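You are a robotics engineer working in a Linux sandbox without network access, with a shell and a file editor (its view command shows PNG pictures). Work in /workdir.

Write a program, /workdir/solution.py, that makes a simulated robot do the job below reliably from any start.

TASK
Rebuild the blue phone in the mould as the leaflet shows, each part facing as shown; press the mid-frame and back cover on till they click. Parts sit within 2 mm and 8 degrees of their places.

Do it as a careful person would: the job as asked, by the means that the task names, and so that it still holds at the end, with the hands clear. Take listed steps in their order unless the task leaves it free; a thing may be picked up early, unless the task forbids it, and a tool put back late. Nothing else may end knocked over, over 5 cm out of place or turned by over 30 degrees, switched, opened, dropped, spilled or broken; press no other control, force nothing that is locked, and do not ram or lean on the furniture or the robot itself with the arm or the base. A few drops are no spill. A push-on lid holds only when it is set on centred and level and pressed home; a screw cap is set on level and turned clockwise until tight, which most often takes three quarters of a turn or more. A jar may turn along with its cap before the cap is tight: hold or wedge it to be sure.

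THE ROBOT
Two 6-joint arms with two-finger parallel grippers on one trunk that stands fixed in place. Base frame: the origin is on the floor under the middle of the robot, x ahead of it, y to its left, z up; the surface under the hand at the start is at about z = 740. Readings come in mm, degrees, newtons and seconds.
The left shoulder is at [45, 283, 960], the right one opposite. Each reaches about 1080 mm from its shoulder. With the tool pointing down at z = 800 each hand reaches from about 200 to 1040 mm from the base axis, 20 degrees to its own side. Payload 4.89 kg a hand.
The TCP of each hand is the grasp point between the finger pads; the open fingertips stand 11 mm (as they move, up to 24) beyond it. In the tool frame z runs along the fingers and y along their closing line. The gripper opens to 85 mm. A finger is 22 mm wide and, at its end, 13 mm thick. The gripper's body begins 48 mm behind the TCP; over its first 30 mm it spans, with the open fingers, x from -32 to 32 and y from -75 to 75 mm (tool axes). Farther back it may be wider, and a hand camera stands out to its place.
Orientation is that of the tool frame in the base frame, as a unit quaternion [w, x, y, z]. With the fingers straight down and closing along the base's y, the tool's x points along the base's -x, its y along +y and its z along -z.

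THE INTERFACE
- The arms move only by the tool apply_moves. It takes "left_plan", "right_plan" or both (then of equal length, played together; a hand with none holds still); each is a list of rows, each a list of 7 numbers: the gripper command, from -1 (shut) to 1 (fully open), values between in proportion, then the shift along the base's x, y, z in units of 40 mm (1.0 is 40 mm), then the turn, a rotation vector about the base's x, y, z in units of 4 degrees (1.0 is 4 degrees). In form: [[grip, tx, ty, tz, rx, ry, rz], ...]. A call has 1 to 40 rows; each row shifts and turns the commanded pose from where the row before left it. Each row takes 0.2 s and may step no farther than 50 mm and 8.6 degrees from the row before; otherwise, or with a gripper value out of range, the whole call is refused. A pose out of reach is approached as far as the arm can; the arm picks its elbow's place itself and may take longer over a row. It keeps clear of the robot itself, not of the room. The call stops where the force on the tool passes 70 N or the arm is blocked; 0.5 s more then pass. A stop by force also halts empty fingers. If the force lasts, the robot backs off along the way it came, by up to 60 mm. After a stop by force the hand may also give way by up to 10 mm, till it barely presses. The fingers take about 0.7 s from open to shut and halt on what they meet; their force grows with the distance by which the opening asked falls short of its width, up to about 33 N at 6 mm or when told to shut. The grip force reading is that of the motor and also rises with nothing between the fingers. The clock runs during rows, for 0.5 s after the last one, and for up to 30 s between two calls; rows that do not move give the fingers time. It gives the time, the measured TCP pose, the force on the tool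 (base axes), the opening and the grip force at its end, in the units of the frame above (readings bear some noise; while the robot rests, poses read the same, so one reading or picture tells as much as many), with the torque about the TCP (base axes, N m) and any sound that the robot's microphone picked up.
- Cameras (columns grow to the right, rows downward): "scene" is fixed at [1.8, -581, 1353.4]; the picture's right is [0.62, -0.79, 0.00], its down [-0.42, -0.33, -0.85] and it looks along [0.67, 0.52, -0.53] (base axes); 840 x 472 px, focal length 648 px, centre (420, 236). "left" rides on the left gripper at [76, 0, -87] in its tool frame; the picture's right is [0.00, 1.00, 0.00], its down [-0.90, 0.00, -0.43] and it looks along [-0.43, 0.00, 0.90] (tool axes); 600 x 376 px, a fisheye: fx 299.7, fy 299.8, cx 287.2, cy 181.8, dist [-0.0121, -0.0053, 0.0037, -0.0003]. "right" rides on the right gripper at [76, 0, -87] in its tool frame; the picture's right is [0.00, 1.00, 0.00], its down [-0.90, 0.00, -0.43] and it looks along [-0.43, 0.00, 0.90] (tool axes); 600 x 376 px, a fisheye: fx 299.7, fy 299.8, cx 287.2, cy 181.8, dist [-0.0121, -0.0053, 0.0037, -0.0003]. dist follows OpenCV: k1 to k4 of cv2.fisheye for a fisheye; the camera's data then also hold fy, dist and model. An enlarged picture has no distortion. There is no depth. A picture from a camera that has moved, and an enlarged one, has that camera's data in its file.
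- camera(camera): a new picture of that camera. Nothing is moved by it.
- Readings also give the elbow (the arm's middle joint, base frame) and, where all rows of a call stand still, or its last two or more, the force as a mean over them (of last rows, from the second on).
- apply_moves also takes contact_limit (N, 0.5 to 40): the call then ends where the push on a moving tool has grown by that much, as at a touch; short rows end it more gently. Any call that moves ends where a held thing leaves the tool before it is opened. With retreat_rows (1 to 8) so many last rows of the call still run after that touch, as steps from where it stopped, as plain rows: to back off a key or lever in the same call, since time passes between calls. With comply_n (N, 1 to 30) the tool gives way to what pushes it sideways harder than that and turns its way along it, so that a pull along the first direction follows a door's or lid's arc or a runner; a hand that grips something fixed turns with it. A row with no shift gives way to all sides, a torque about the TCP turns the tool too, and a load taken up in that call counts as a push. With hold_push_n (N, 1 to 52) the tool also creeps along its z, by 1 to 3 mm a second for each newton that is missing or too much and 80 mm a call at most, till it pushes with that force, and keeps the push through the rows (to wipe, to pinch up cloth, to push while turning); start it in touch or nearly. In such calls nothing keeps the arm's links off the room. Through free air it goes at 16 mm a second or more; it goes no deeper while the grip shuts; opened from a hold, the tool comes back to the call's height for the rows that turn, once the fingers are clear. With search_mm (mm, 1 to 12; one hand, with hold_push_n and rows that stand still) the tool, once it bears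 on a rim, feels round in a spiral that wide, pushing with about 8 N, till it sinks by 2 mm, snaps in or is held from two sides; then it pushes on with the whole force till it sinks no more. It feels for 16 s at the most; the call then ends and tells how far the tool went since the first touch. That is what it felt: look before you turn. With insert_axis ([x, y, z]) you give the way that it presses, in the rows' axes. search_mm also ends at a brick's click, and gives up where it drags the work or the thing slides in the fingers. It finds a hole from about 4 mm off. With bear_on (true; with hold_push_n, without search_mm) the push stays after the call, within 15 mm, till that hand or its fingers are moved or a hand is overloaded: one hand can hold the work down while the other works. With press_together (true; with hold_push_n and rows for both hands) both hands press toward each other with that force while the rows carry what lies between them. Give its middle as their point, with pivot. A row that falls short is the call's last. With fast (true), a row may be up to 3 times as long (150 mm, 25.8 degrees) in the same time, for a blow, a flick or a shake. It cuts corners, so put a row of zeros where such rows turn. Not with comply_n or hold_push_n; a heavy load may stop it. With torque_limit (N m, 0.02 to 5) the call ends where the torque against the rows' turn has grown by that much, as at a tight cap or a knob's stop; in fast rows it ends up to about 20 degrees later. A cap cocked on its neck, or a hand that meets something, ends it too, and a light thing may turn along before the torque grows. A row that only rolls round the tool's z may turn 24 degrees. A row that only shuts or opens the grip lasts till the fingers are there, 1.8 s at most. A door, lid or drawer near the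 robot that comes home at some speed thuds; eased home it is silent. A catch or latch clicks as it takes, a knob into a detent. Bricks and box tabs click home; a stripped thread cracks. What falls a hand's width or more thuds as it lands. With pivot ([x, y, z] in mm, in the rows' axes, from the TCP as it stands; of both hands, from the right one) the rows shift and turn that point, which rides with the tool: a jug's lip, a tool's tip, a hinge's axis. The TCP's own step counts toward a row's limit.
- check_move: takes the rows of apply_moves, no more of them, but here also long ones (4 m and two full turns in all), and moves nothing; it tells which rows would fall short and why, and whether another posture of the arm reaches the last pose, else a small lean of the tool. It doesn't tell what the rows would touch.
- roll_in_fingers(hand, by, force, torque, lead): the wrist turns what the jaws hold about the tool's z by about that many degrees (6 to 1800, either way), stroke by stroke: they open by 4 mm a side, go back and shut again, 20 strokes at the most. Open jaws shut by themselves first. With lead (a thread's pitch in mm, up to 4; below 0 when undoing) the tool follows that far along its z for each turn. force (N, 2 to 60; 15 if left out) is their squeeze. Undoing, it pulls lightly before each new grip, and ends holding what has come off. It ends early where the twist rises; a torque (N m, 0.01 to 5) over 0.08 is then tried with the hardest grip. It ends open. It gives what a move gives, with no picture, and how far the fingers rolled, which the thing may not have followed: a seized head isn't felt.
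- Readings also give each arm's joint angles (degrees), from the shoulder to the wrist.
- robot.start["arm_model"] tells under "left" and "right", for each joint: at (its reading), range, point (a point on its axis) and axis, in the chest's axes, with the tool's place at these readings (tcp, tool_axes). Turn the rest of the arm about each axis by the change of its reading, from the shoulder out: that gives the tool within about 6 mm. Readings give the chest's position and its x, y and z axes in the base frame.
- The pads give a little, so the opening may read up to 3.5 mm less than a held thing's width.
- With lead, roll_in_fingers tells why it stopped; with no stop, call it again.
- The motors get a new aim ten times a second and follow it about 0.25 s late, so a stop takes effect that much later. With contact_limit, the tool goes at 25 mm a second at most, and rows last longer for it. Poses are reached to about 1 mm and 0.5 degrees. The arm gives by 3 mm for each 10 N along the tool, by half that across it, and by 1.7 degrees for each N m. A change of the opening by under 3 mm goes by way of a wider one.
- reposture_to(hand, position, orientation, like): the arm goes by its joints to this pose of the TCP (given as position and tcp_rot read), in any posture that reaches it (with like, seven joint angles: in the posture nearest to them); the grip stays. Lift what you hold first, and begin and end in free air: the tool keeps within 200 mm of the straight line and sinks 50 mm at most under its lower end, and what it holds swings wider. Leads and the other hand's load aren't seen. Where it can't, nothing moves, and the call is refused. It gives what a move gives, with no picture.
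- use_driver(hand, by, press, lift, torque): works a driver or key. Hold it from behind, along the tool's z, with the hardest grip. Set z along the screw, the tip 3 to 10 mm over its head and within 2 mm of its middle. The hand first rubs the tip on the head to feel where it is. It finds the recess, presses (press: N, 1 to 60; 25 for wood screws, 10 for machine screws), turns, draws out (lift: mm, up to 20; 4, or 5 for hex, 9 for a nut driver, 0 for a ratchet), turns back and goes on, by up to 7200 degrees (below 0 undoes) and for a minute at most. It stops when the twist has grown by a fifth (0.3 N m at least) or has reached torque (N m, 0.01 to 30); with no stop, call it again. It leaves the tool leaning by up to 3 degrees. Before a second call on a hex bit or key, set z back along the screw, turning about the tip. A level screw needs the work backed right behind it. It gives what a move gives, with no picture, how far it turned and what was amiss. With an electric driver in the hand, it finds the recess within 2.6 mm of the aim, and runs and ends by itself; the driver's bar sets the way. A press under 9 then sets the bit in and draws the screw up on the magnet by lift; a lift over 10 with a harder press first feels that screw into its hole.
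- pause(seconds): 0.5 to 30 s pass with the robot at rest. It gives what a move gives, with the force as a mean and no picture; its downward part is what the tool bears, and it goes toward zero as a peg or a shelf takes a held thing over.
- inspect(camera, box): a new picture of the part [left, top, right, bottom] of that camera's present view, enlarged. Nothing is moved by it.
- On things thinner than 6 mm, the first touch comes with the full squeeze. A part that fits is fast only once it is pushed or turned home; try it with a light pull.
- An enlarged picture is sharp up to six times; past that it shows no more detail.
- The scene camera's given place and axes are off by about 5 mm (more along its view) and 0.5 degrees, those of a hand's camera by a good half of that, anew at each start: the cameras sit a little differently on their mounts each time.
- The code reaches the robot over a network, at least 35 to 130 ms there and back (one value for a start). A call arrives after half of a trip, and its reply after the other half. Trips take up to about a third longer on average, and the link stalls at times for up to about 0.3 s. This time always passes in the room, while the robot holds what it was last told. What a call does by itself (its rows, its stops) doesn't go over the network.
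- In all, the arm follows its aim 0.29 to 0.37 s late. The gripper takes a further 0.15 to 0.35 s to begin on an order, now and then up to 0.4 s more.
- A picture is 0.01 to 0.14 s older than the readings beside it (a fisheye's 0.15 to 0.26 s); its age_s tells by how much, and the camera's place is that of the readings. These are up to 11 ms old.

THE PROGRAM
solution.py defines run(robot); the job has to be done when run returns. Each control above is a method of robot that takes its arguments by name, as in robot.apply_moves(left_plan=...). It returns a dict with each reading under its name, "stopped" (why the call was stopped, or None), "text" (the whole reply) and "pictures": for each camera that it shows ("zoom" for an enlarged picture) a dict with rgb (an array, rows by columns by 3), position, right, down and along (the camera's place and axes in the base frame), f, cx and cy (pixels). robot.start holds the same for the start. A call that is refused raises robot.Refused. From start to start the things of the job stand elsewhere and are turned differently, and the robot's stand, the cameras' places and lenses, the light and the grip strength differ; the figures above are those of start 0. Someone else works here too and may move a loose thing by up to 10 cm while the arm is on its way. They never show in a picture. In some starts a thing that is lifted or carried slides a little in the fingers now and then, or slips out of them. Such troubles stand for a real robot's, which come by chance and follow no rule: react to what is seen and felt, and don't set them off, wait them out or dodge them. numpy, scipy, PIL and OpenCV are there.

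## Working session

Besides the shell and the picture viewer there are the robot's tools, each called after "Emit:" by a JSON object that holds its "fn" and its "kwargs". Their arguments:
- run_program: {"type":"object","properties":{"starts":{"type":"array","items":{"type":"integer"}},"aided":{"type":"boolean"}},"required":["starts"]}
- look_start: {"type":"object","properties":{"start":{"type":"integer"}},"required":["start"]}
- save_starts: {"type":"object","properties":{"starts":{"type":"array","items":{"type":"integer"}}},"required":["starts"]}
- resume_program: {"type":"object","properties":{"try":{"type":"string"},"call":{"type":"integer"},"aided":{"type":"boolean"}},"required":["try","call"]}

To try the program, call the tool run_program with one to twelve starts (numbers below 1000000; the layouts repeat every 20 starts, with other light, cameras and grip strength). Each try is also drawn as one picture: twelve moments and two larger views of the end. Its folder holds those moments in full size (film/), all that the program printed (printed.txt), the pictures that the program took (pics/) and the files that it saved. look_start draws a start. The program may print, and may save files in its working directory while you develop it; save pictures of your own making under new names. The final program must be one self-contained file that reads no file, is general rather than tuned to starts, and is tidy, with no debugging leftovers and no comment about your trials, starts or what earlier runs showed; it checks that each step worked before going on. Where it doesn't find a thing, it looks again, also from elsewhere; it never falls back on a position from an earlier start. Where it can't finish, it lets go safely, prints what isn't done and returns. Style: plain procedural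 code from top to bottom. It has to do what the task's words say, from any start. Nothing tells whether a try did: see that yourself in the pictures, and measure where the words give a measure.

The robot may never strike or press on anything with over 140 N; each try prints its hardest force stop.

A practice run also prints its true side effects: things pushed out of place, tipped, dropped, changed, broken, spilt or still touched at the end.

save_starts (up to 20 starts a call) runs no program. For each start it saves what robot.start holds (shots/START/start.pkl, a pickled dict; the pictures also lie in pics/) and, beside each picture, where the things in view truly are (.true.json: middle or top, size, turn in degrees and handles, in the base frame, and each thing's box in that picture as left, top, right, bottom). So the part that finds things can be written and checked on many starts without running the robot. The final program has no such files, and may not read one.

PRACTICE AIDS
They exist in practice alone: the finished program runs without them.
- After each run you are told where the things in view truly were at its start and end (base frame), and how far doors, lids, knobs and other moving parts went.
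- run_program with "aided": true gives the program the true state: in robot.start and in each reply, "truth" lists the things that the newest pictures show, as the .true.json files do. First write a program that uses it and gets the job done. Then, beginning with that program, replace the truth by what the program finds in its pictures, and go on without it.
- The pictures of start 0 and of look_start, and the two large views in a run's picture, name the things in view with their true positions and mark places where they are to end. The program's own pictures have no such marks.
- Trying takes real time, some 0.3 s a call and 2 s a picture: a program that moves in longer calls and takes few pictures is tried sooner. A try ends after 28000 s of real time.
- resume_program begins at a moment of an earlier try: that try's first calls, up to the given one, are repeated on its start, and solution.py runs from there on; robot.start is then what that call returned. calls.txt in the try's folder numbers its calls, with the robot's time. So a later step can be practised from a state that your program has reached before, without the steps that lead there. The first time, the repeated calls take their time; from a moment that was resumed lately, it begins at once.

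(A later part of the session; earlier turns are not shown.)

View /workdir/v/sc0.png

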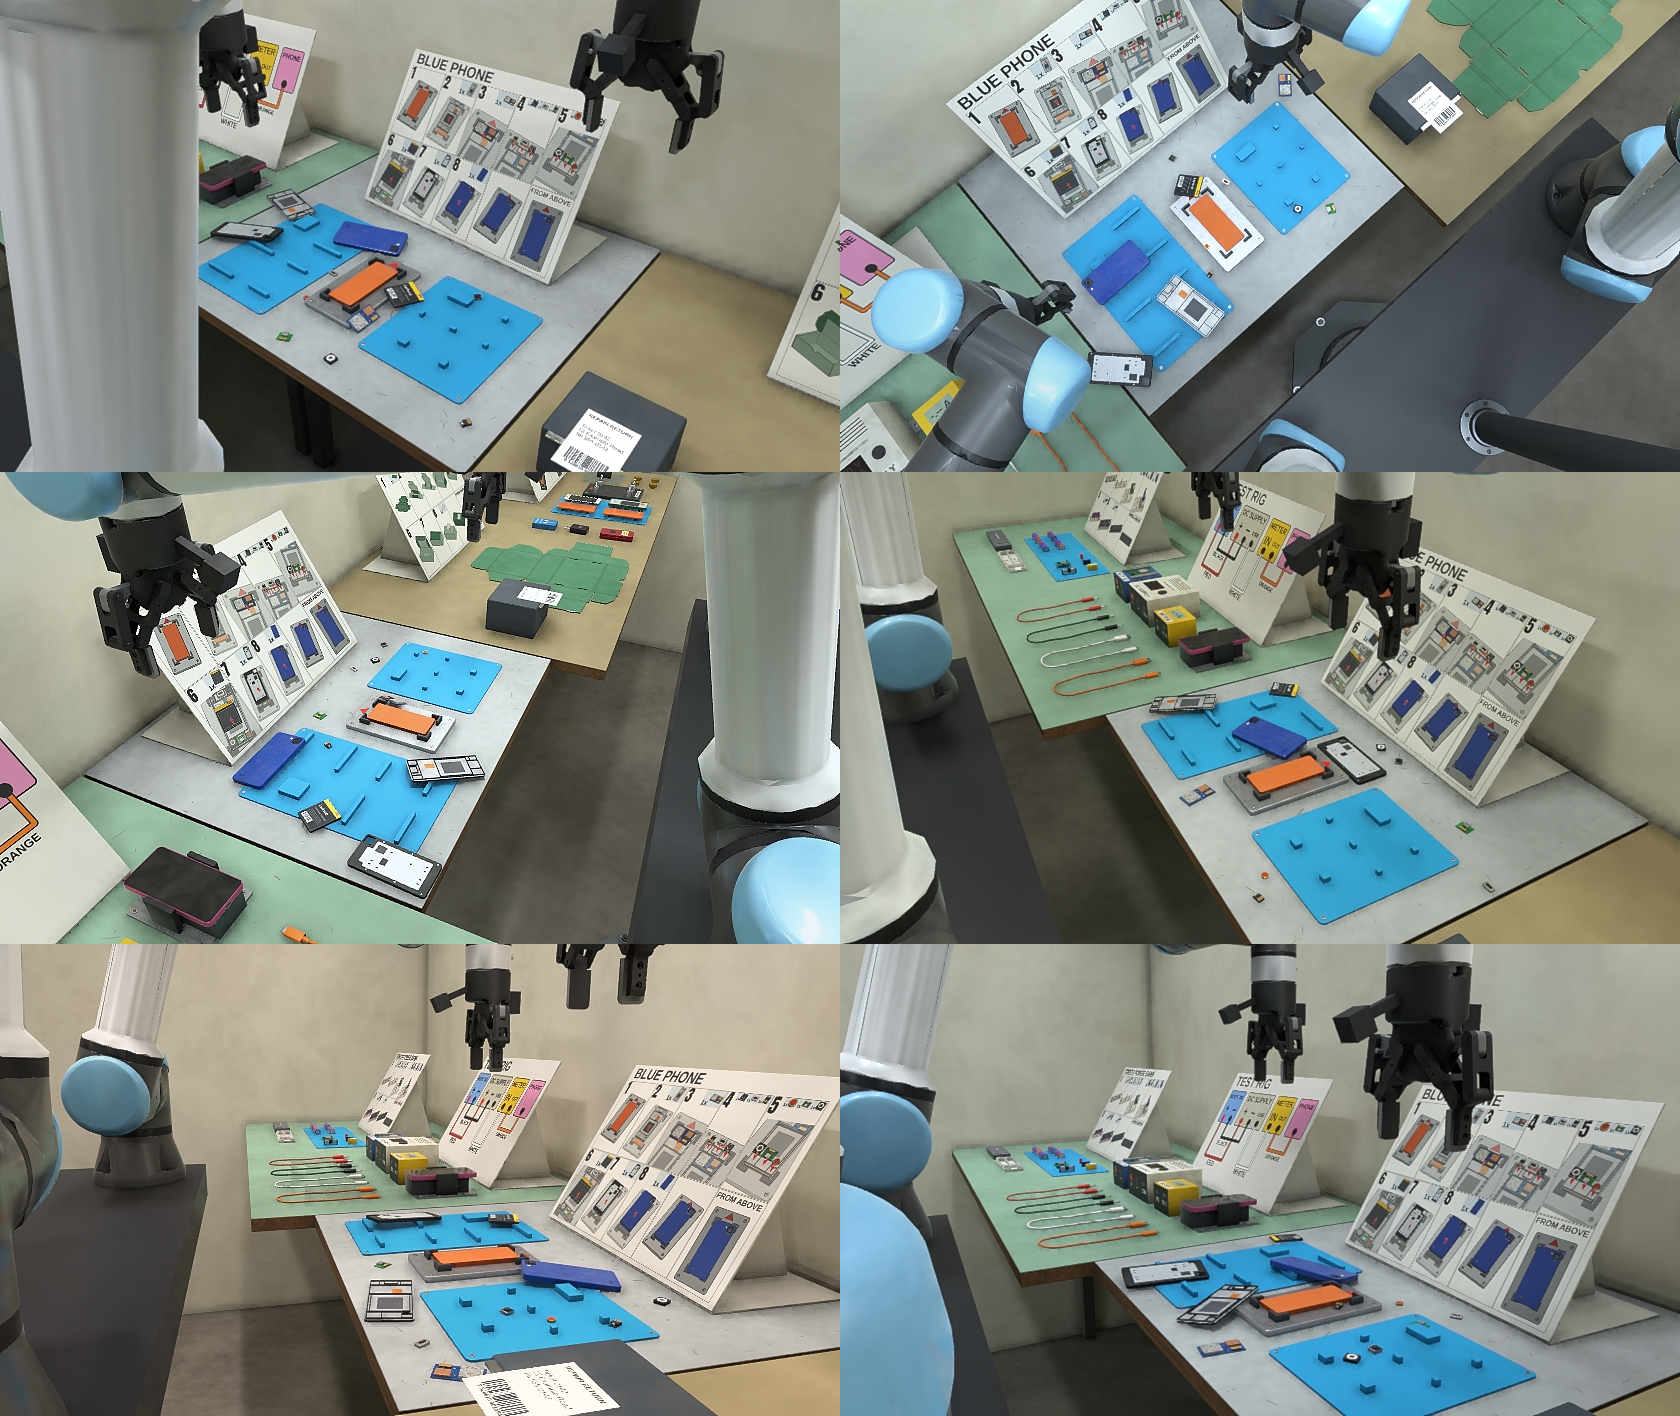

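View /workdir/v/sc6.png

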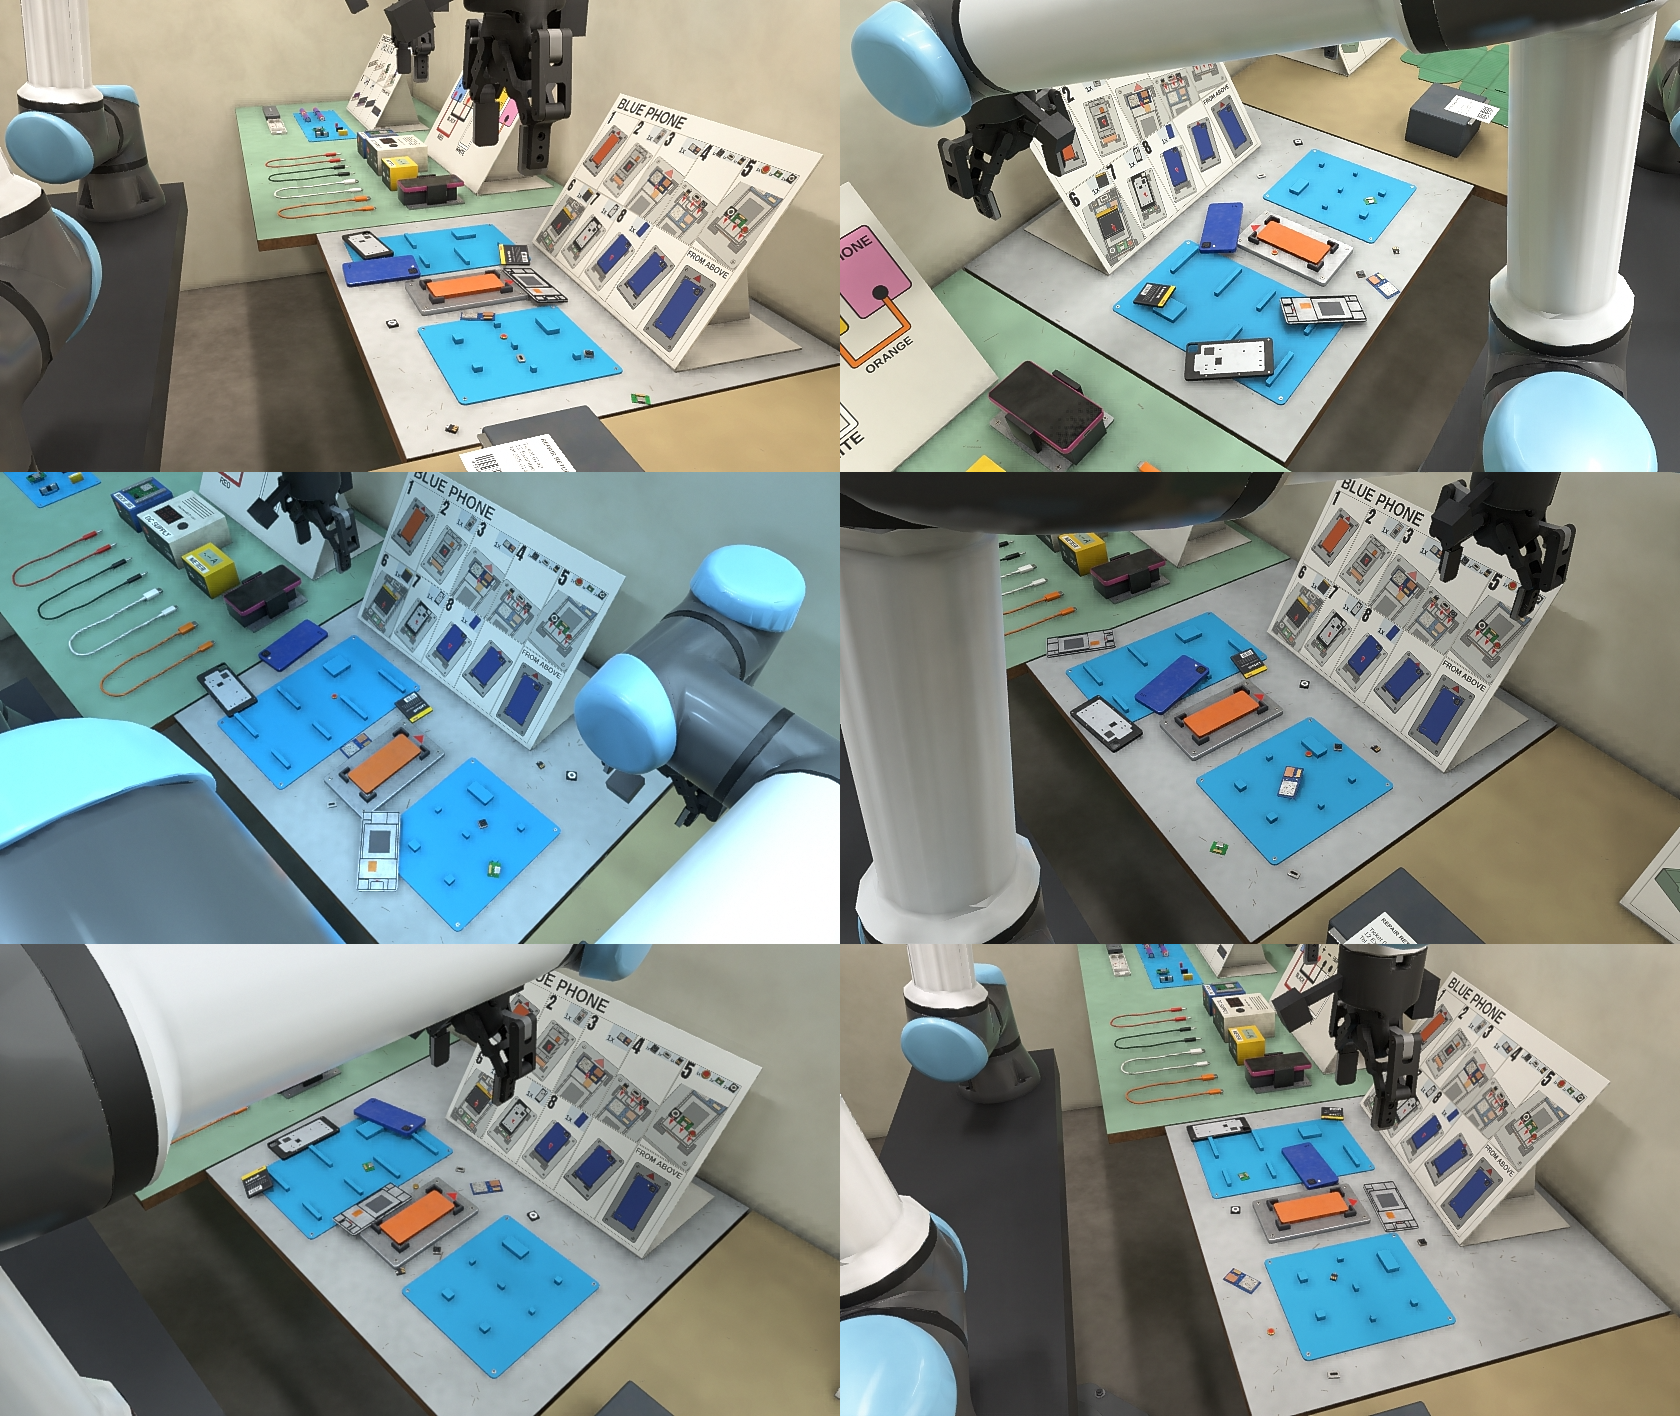

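View /workdir/v/sc12.png

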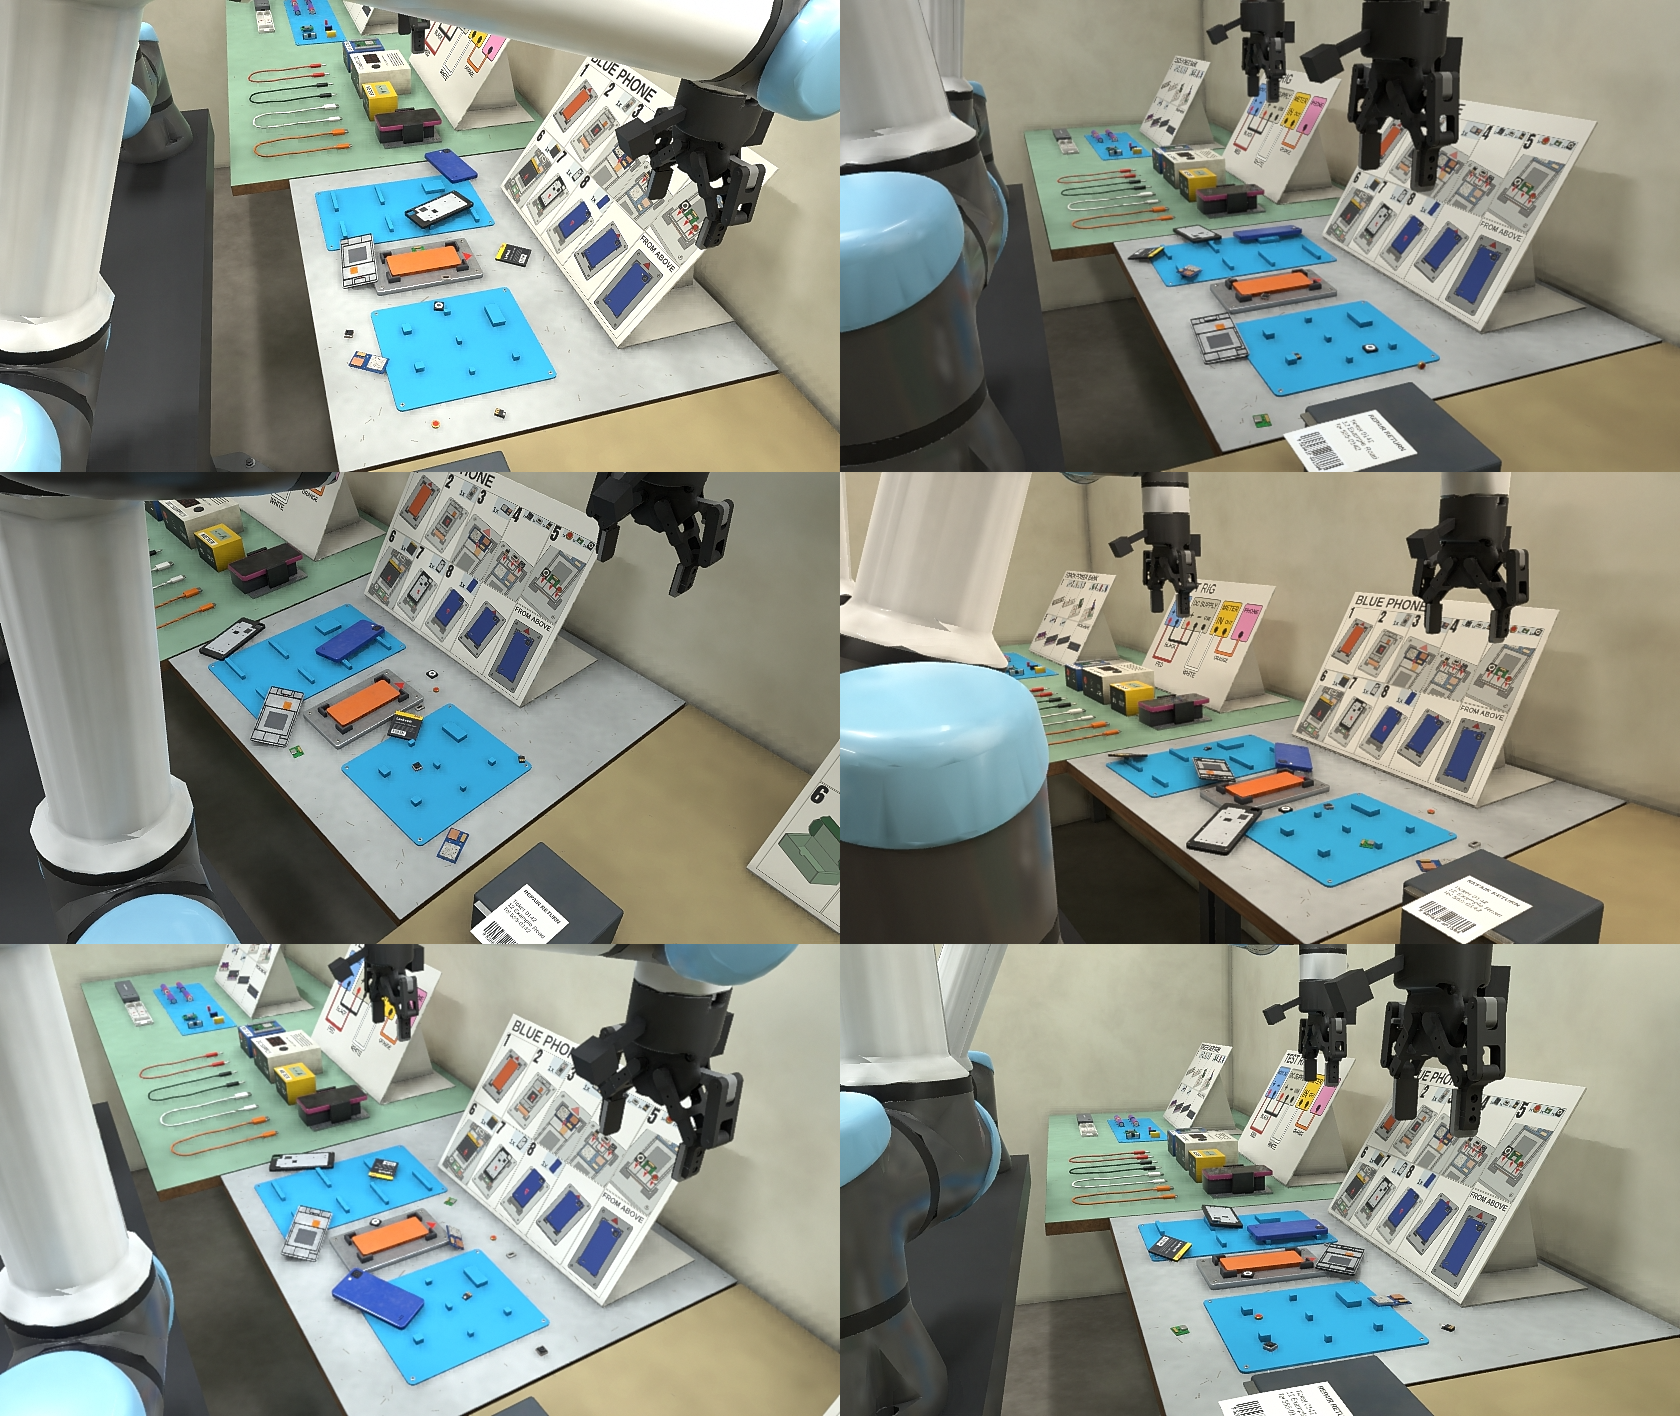

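```bash
cd /workdir; python -c "
import json,pickle,collections
T=collections.defaultdict(dict)
for i in range(20):
    for c in ('scene','left','right'):
        for t in json.load(open(f'shots/{i}/pics/000_{c}.true.json'))['things']:
            T[t['name']][i]=t
print({k:len(v) for k,v in T.items()})
for n in ['pocketed screen frame','blue logic board','headphone jack module','silver earpiece module','square rear camera','black and white loudspeaker','green port board','round vibration motor','yellow-banded battery','small mid-frame','blue back cover']:
    print(n,T[n][0]['size'])
    print('; '.join(f\"{i}:{int(t['centre'][0])},{int(t['centre'][1])},{int(t['centre'][2])} y{int(t['yaw'])} t{t['tilt']}\" for i,t in T[n].items()))
for i in range(20):
    s=pickle.load(open(f'shots/{i}/start.pkl','rb'))
    print(i,s['left_position'],s['right_position'],s['left_tcp_rot'],s['chest position'],s['pictures']['left']['f'],s['pictures']['scene']['f'])
"
```

```text
{'pocketed screen frame': 20, 'blue logic board': 20, 'headphone jack module': 20, 'silver earpiece module': 20, 'square rear camera': 20, 'black and white loudspeaker': 20, 'green port board': 20, 'round vibration motor': 19, 'yellow-banded battery': 20, 'small mid-frame': 20, 'blue back cover': 20, 'orange narrow plug': 19, 'label': 17, 'label feeder': 18, 'orange wide plug': 17, 'orange test lead': 6, 'leaflet': 16, 'white narrow plug': 3, 'mailer left inner wall': 2, 'mailer left wall top': 1, 'mailer left outer wall': 1, 'mailer left lid wing': 1}
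pocketed screen frame [56.0, 118.0, 5.0]
0:700,294,745 y162 t2; 1:403,238,754 y-79 t0; 2:473,130,751 y-53 t9; 3:488,279,749 y57 t6; 4:399,-92,743 y-14 t0; 5:443,103,749 y-57 t9; 6:698,-17,748 y-177 t10; 7:381,196,753 y-47 t10; 8:390,-51,748 y135 t5; 9:405,313,743 y-113 t0; 10:503,-38,750 y90 t8; 11:672,-68,743 y174 t0; 12:391,35,749 y173 t9; 13:369,-158,745 y-6 t4; 14:374,16,749 y-46 t11; 15:515,55,754 y155 t10; 16:381,26,750 y-34 t12; 17:607,-108,748 y-34 t6; 18:370,86,751 y-131 t12; 19:608,-1,743 y176 t0
blue logic board [50.0, 26.0, 4.0]
0:532,-53,748 y0 t32; 1:617,-191,742 y-41 t0; 2:630,1,751 y-21 t25; 3:408,33,742 y14 t0; 4:423,-275,742 y153 t0; 5:398,3,742 y-8 t0; 6:580,-76,744 y-24 t6; 7:334,95,742 y-23 t0; 8:485,113,742 y-2 t0; 9:487,-169,752 y36 t15; 10:672,-117,742 y-32 t0; 11:397,-157,742 y130 t0; 12:368,-172,744 y146 t4; 13:391,56,751 y-129 t15; 14:423,-332,742 y25 t0; 15:574,-342,742 y147 t0; 16:581,-94,748 y-114 t29; 17:610,-249,744 y4 t5; 18:506,-141,745 y123 t0; 19:338,30,742 y95 t0
headphone jack module [9.0, 13.0, 4.0]
0:468,-280,742 y58 t0; 1:425,173,744 y15 t16; 2:674,154,745 y63 t0; 3:393,-186,742 y12 t0; 4:618,-224,745 y114 t0; 5:567,19,751 y122 t0; 6:463,-293,742 y47 t0; 7:350,15,742 y37 t0; 8:667,-112,742 y-15 t0; 9:633,-189,742 y0 t0; 10:459,-154,742 y65 t0; 11:524,-190,745 y-38 t0; 12:509,-292,742 y-126 t0; 13:440,-241,745 y5 t0; 14:598,-288,745 y-38 t0; 15:575,172,745 y99 t0; 16:529,-212,745 y104 t0; 17:639,-333,742 y27 t0; 18:498,-295,742 y-144 t0; 19:454,103,749 y-90 t58
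silver earpiece module [15.0, 9.0, 4.0]
0:591,70,742 y90 t0; 1:542,32,742 y-163 t0; 2:752,-70,742 y159 t0; 3:652,-306,742 y88 t0; 4:405,-210,742 y-153 t0; 5:689,-60,742 y-57 t0; 6:591,-196,745 y81 t0; 7:637,-30,742 y-125 t0; 8:389,56,742 y147 t0; 9:401,-281,742 y113 t0; 10:668,-60,742 y-57 t0; 11:465,-335,742 y166 t0; 12:513,-44,751 y167 t0; 13:444,17,742 y48 t0; 14:558,-106,742 y173 t0; 15:649,-333,742 y3 t0; 16:637,-166,742 y0 t0; 17:620,-33,742 y110 t0; 18:474,110,745 y158 t0; 19:421,-1,751 y99 t0
square rear camera [12.0, 12.0, 5.0]
0:682,-152,746 y133 t0; 1:648,78,743 y15 t0; 2:741,-177,743 y-38 t0; 3:723,-42,743 y-129 t0; 4:517,-165,746 y-65 t0; 5:540,-87,746 y-86 t0; 6:679,-213,746 y-116 t0; 7:372,93,743 y45 t0; 8:526,-122,746 y-25 t0; 9:588,-156,746 y-43 t0; 10:524,-161,743 y44 t0; 11:680,-160,743 y-91 t0; 12:350,-114,743 y-20 t0; 13:466,-82,752 y-133 t0; 14:472,-201,746 y-8 t0; 15:576,-148,746 y68 t0; 16:562,-340,743 y178 t0; 17:430,-320,746 y33 t0; 18:642,39,743 y11 t0; 19:514,-176,746 y78 t0
black and white loudspeaker [15.0, 16.0, 4.0]
0:445,-71,742 y173 t0; 1:408,-34,745 y121 t0; 2:729,-115,742 y142 t0; 3:722,2,742 y-27 t0; 4:710,-177,742 y117 t0; 5:505,-92,745 y-147 t0; 6:458,-57,742 y5 t0; 7:637,-159,742 y-128 t0; 8:686,-158,742 y37 t0; 9:645,-14,742 y-50 t0; 10:680,-209,742 y-16 t0; 11:426,-10,742 y-106 t0; 12:487,-96,745 y-20 t0; 13:532,-259,745 y-94 t0; 14:627,-57,742 y179 t0; 15:526,-117,742 y-83 t0; 16:486,-4,751 y-141 t0; 17:459,-135,751 y60 t0; 18:370,-104,742 y-37 t0; 19:591,-138,745 y161 t0
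green port board [21.0, 16.0, 4.0]
0:437,14,742 y116 t0; 1:367,-82,742 y154 t0; 2:734,86,742 y-10 t0; 3:705,-208,742 y99 t0; 4:417,33,742 y-141 t0; 5:627,-61,745 y110 t0; 6:690,-308,742 y-29 t0; 7:439,-73,745 y-134 t0; 8:484,-182,749 y36 t26; 9:350,-193,742 y126 t0; 10:558,44,745 y72 t0; 11:461,71,745 y-82 t0; 12:490,33,751 y-2 t0; 13:358,-339,742 y-99 t0; 14:358,-61,742 y-99 t0; 15:541,-259,745 y35 t0; 16:629,0,742 y30 t0; 17:346,-246,742 y101 t0; 18:617,-110,742 y-158 t0; 19:365,7,742 y176 t0
round vibration motor [10.0, 10.0, 4.0]
0:519,56,742 y88 t0; 1:468,143,751 y-139 t0; 2:647,-181,745 y-40 t0; 3:418,-157,742 y83 t0; 4:556,-197,745 y-1 t0; 5:655,7,742 y76 t0; 6:592,-141,745 y52 t0; 7:503,134,751 y-142 t0; 8:522,215,745 y-41 t0; 9:545,-140,745 y-45 t0; 11:410,-253,742 y65 t0; 12:427,-287,742 y113 t0; 13:568,-315,745 y0 t90; 14:606,-90,742 y-57 t0; 15:684,-236,742 y85 t0; 16:637,-118,742 y109 t0; 17:439,-248,745 y144 t0; 18:404,-134,745 y53 t0; 19:686,-250,742 y-125 t0
yellow-banded battery [44.0, 50.0, 4.0]
0:611,-62,749 y-117 t8; 1:581,92,750 y126 t14; 2:603,294,745 y148 t0; 3:676,241,745 y-131 t0; 4:652,173,753 y-109 t0; 5:676,326,744 y75 t5; 6:712,87,752 y74 t26; 7:601,307,750 y103 t11; 8:603,107,744 y175 t4; 9:600,79,749 y178 t18; 10:401,131,748 y-19 t15; 11:685,217,744 y158 t5; 12:641,-9,742 y54 t0; 13:345,167,748 y-132 t12; 14:510,-129,748 y-54 t6; 15:437,202,751 y111 t16; 16:567,132,750 y140 t9; 17:377,-3,752 y-133 t19; 18:551,315,742 y63 t0; 19:631,171,749 y-179 t17
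small mid-frame [56.0, 118.0, 6.0]
0:579,273,749 y-157 t9; 1:403,407,745 y135 t2; 2:464,327,745 y-93 t3; 3:658,-2,743 y0 t0; 4:494,224,753 y101 t7; 5:422,239,750 y-99 t8; 6:482,214,749 y10 t0; 7:442,341,752 y-56 t9; 8:399,355,745 y-4 t2; 9:343,99,745 y-173 t3; 10:520,175,745 y89 t4; 11:453,224,745 y-90 t3; 12:555,132,754 y113 t0; 13:454,236,749 y-174 t5; 14:418,246,745 y-69 t2; 15:423,-128,748 y-57 t4; 16:450,237,745 y65 t2; 17:491,140,750 y175 t8; 18:394,305,743 y-95 t0; 19:484,236,748 y-8 t4
blue back cover [60.0, 122.0, 8.0]
0:698,85,750 y-158 t7; 1:542,301,753 y1 t7; 2:737,227,750 y178 t7; 3:566,102,754 y19 t8; 4:635,-88,750 y68 t5; 5:614,147,752 y-158 t9; 6:481,102,750 y-93 t10; 7:609,129,749 y29 t7; 8:545,361,744 y96 t0; 9:468,107,753 y-74 t6; 10:662,114,752 y-166 t8; 11:579,64,748 y-175 t0; 12:623,284,746 y12 t2; 13:578,188,750 y-94 t10; 14:571,99,751 y-80 t8; 15:656,34,752 y144 t9; 16:415,-159,750 y29 t3; 17:571,22,755 y-90 t0; 18:582,171,752 y146 t8; 19:399,-159,747 y-132 t2
0 [561.1, 231.8, 990.2] [644.0, -357.0, 1084.8] [0.0, 0.0, 1.0, 0.0] [0.2, -0.6, 959.5] 299.7 648.4
1 [480.7, 408.6, 1001.4] [552.8, -89.5, 982.9] [0.0, -0.001, 1.0, 0.0] [-0.3, 0.6, 960.3] 299.7 569.1
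2 [690.7, 377.0, 1055.4] [534.2, -167.5, 1032.6] [-0.001, 0.0, 1.0, 0.0] [-0.2, -1.0, 960.7] 299.7 589.2
3 [597.8, 353.3, 1050.0] [538.8, -155.1, 1049.1] [0.0, 0.0, 1.0, 0.0] [0.1, 0.2, 959.8] 299.7 648.0
4 [642.8, 250.7, 1005.1] [565.7, -242.4, 1084.4] [0.0, 0.0, 1.0, 0.0] [0.5, 0.5, 960.5] 299.7 642.6
5 [667.6, 360.9, 1021.9] [543.8, -136.2, 986.4] [0.001, 0.0, 1.0, 0.0] [1.1, 0.5, 959.9] 299.7 648.4
6 [546.1, 127.6, 1064.6] [485.9, -356.4, 1070.1] [-0.001, -0.001, 1.0, 0.0] [0.0, 0.7, 959.2] 299.7 630.2
7 [647.6, 430.8, 1011.1] [544.4, -132.9, 986.5] [0.0, 0.001, 1.0, 0.0] [0.2, 0.8, 959.0] 299.7 648.4
8 [570.1, 259.7, 995.7] [580.8, -291.9, 979.6] [0.0, -0.001, 1.0, 0.0] [-0.9, -0.1, 959.6] 299.7 648.4
9 [650.9, 280.3, 1074.2] [636.6, -290.6, 1062.0] [-0.001, 0.0, 1.0, -0.001] [0.2, 0.5, 960.5] 299.7 648.4
10 [556.9, 242.6, 1062.2] [520.2, -206.0, 1079.5] [0.0, 0.0, 1.0, 0.0] [-0.9, 0.7, 959.5] 299.7 648.4
11 [590.9, 187.7, 1083.7] [509.3, -232.8, 1067.4] [-0.001, 0.0, 1.0, -0.001] [-1.3, -0.4, 960.1] 299.7 585.7
12 [535.6, 259.7, 1020.1] [699.0, -269.0, 996.9] [-0.001, 0.0, 1.0, 0.001] [0.2, -0.2, 961.1] 299.7 595.6
13 [571.9, 194.4, 1005.0] [492.2, -345.1, 993.3] [0.0, 0.0, 1.0, 0.0] [-0.0, -0.9, 960.6] 299.7 629.1
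14 [589.8, 193.0, 1024.8] [643.1, -370.8, 1081.3] [0.001, 0.0, 1.0, 0.0] [-0.6, -0.2, 960.4] 299.7 648.4
15 [523.2, 200.0, 990.8] [668.7, -277.5, 995.6] [0.0, 0.0, 1.0, 0.0] [-0.1, 0.5, 959.2] 299.7 648.4
16 [596.9, 148.0, 1011.6] [580.5, -412.4, 1082.0] [0.0, 0.0, 1.0, 0.0] [-0.4, 0.6, 960.1] 299.7 648.4
17 [645.2, 75.5, 992.6] [533.8, -440.6, 1004.3] [0.0, -0.001, 1.0, 0.0] [-0.2, -0.3, 960.3] 299.7 648.4
18 [665.4, 265.2, 985.2] [594.1, -240.7, 1080.4] [0.0, 0.0, 1.0, 0.0] [0.8, 0.1, 960.2] 299.7 583.0
19 [652.1, 245.8, 1007.4] [616.2, -323.1, 995.5] [0.0, 0.0, 1.0, 0.0] [-1.1, 0.9, 959.5] 299.7 648.4
```

```bash
cd /workdir; cat > lib0.py <<'EOF'
import numpy as np, cv2, pickle, json
from scipy.spatial.transform import Rotation as Rot
def quatR(q): return Rot.from_quat([q[1],q[2],q[3],q[0]]).as_matrix()
def Rz(a): return Rot.from_euler('z',a,degrees=True).as_matrix()
DOWN=np.diag([-1.,1,-1])
class S: pass
def init(robot):
    S.robot=robot; S.r=robot.start; S.grip={'left':1,'right':1}
def pose(h): return np.array(S.r[h+'_position']),quatR(S.r[h+'_tcp_rot'])
def move(h,p,R=None,grip=None,step=45,**kw):
    p0,R0=pose(h)
    if R is None: R=R0
    if grip is not None: S.grip[h]=grip
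    d=np.array(p,float)-p0; rv=Rot.from_matrix(R@R0.T).as_rotvec(degrees=True)
    n=int(max(1,np.ceil(np.linalg.norm(d)/step),np.ceil(np.linalg.norm(rv)/8)))
    rows=[[S.grip[h],*(d/n/40),*(rv/n/4)]]*n
    for i in range(0,n,40):
        S.r=S.robot.apply_moves(**{h+'_plan':[list(map(float,r)) for r in rows[i:i+40]]},**kw)
    return S.r
def proj(c,P):
    d=np.atleast_2d(P)-c['position']; x=d@c['right']; y=d@c['down']; z=d@c['along']
    if c.get('model')=='fisheye':
        r=np.hypot(x,y); t=np.arctan2(r,z); k=c['dist']
        td=t*(1+k[0]*t**2+k[1]*t**4+k[2]*t**6+k[3]*t**8); s=td/np.maximum(r,1e-9)
        return np.c_[c['cx']+c['f']*x*s,c['cy']+c['fy']*y*s]
    return np.c_[c['cx']+c['f']*x/z,c['cy']+c.get('fy',c['f'])*y/z]
def save(name,o): pickle.dump(o,open(name+'.pkl','wb'))
EOF
cat lib0.py > solution.py; cat >> solution.py <<'EOF'
def run(robot):
    init(robot)
    print(robot.start.keys()); print(robot.start.get('truth')); print(robot.start.get('arm_model'))
    r=robot.inspect(camera='scene',box=[360,40,630,290]); print(r['text']); print({k:(v if k!='rgb' else v.shape) for k,v in r['pictures']['zoom'].items()})
    # camera faces leaflet
    R=Rot.from_euler('y',-25,degrees=True).as_matrix()@DOWN
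    r=move('left',[640,20,1000],R); print(r['text']); print(r['pictures'].keys())
    r=robot.camera(camera='left'); print(r['text']);print(r.get('truth'))
    for x in (150,240,330):
        for y in (40,130):
            r=robot.inspect(camera='left',box=[x,y,x+130,y+100]); print({k:(v if k!='rgb' else v.shape) for k,v in r['pictures']['zoom'].items()})
EOF
```

```text
(no output)
```

Emit:
{"fn": "run_program", "kwargs": {"starts": [0], "aided": true}}

```text
start 0: the program ran to its end; ended at 3 s after 9 calls; force stops 0; side effects: none; picture: runs/002_start0/film.png
truly, at the start (base frame, mm): pocketed screen frame middle [700.0, 294.0, 745.0], turned 162.0 degrees; blue logic board middle [532.0, -53.0, 748.0], turned 0.0 degrees; headphone jack module middle [468.0, -280.0, 742.0], turned 58.0 degrees; silver earpiece module middle [591.0, 70.0, 742.0], turned 90.0 degrees; square rear camera middle [682.0, -152.0, 746.0], turned 133.0 degrees; black and white loudspeaker middle [445.0, -71.0, 742.0], turned 173.0 degrees; green port board middle [437.0, 14.0, 742.0], turned 116.0 degrees; round vibration motor middle [519.0, 56.0, 742.0], turned 88.0 degrees; yellow-banded battery middle [611.0, -62.0, 749.0], turned -117.0 degrees; small mid-frame middle [579.0, 273.0, 749.0], turned -157.0 degrees; blue back cover middle [698.0, 85.0, 750.0], turned -158.0 degrees; orange narrow plug middle [527.0, 418.0, 743.0], turned -90.0 degrees; label middle [471.0, -440.0, 815.0], turned -90.0 degrees; label feeder middle [511.0, -440.0, 777.0], turned -90.0 degrees; orange wide plug middle [527.0, 482.0, 744.0], turned -90.0 degrees; orange test lead middle [421.0, 450.0, 742.0]
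truly, at the end (base frame, mm): pocketed screen frame middle [700.0, 294.0, 745.0], turned 162.0 degrees; blue logic board middle [532.0, -53.0, 748.0], turned 0.0 degrees; headphone jack module middle [468.0, -280.0, 742.0], turned 58.0 degrees; silver earpiece module middle [591.0, 70.0, 742.0], turned 90.0 degrees; square rear camera middle [682.0, -152.0, 746.0], turned 133.0 degrees; black and white loudspeaker middle [445.0, -71.0, 742.0], turned 173.0 degrees; green port board middle [437.0, 14.0, 742.0], turned 116.0 degrees; round vibration motor middle [519.0, 56.0, 742.0], turned 88.0 degrees; yellow-banded battery middle [611.0, -62.0, 749.0], turned -117.0 degrees; small mid-frame middle [579.0, 273.0, 749.0], turned -157.0 degrees; blue back cover middle [698.0, 85.0, 750.0], turned -158.0 degrees; leaflet middle [886.0, -17.0, 873.0], turned -94.0 degrees; label middle [471.0, -440.0, 815.0], turned -90.0 degrees; label feeder middle [511.0, -440.0, 777.0], turned -90.0 degrees; mailer left inner wall middle [445.0, -568.0, 741.0], turned to 0.0 degrees (shut 90.0, open 0.0)
truly, parts that move: mailer left inner wall turns from 90 (shut) to 0 (open) degrees: 0 at the start, 0 to 0 on the way, 0 at the end
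t': 8, 'foot_top_z': [743.0, 756.0]}, {'name': 'small mid-frame', 'centre': [579.0, 273.0, 749.0], 'size': [56.0, 118.0, 6.0], 'yaw': -157.0, 'tilt': 9, 'foot_top_z': [740.0, 758.0]}, {'name': 'blue back cover', 'centre': [698.0, 85.0, 750.0], 'size': [60.0, 122.0, 8.0], 'yaw': -158.0, 'tilt': 7, 'foot_top_z': [740.0, 761.0]}, {'name': 'leaflet', 'centre': [886.0, -17.0, 873.0], 'size': [420.0, 193.0, 265.0], 'yaw': -94.0, 'tilt': 0, 'foot_top_z': [740.0, 1005.0]}, {'name': 'label', 'centre': [471.0, -440.0, 815.0], 'size': [60.0, 85.0, 0.0], 'yaw': -90.0, 'tilt': 0, 'foot_top_z': [814.0, 816.0]}, {'name': 'label feeder', 'centre': [511.0, -440.0, 777.0], 'size': [120.0, 118.0, 75.0], 'yaw': -90.0, 'tilt': 0, 'foot_top_z': [740.0, 815.0]}, {'name': 'mailer left inner wall', 'centre': [445.0, -568.0, 741.0], 'handles': [[445.0, -547.0, 741.0]], 'moves': 'turns', 'axis': [1.0, 0.0, 0.0], 'pivot': [445.0, -597.0, 741.0], 'now': 0.0, 'shut_open': [90.0, 0.0]}]
{'position': array([ 533.6,   19.8, 1045. ]), 'right': array([-5.2e-03,  1.0e+00,  6.0e-04]), 'down': array([0.6394, 0.0028, 0.7688]), 'along': array([ 0.7688,  0.0043, -0.6394]), 'f': 1157.8, 'cx': 627.8, 'cy': 705.3, 'age_s': 0.215, 'rgb': (600, 600, 3)}
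{'position': array([ 533.7,   19.7, 1045. ]), 'right': array([-5.e-03,  1.e+00,  5.e-04]), 'down': array([0.6393, 0.0028, 0.7688]), 'along': array([ 0.7688,  0.0041, -0.6393]), 'f': 1261.0, 'cx': 630.2, 'cy': 308.2, 'age_s': 0.212, 'rgb': (600, 600, 3)}
{'position': array([ 534.1,   18.6, 1045. ]), 'right': array([-5.e-03,  1.e+00, -5.e-04]), 'down': array([0.6391, 0.0036, 0.7692]), 'along': array([ 0.7692,  0.0036, -0.6391]), 'f': 1245.8, 'cx': 214.6, 'cy': 717.2, 'age_s': 0.219, 'rgb': (600, 600, 3)}
{'position': array([ 534.1,   18.5, 1045. ]), 'right': array([-5.e-03,  1.e+00, -5.e-04]), 'down': array([0.639 , 0.0036, 0.7692]), 'along': array([ 0.7692,  0.0036, -0.639 ]), 'f': 1341.6, 'cx': 215.0, 'cy': 308.5, 'age_s': 0.222, 'rgb': (600, 600, 3)}
{'position': array([ 534.1,   18.6, 1045. ]), 'right': array([-5.e-03,  1.e+00, -6.e-04]), 'down': array([0.639 , 0.0037, 0.7692]), 'along': array([ 0.7692,  0.0036, -0.639 ]), 'f': 1038.6, 'cx': -150.6, 'cy': 681.0, 'age_s': 0.229, 'rgb': (600, 600, 3)}
{'position': array([ 534.2,   18.6, 1045. ]), 'right': array([-5.e-03,  1.e+00, -5.e-04]), 'down': array([0.639 , 0.0036, 0.7692]), 'along': array([ 0.7692,  0.0036, -0.639 ]), 'f': 1157.8, 'cx': -166.8, 'cy': 307.8, 'age_s': 0.203, 'rgb': (600, 600, 3)}
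```

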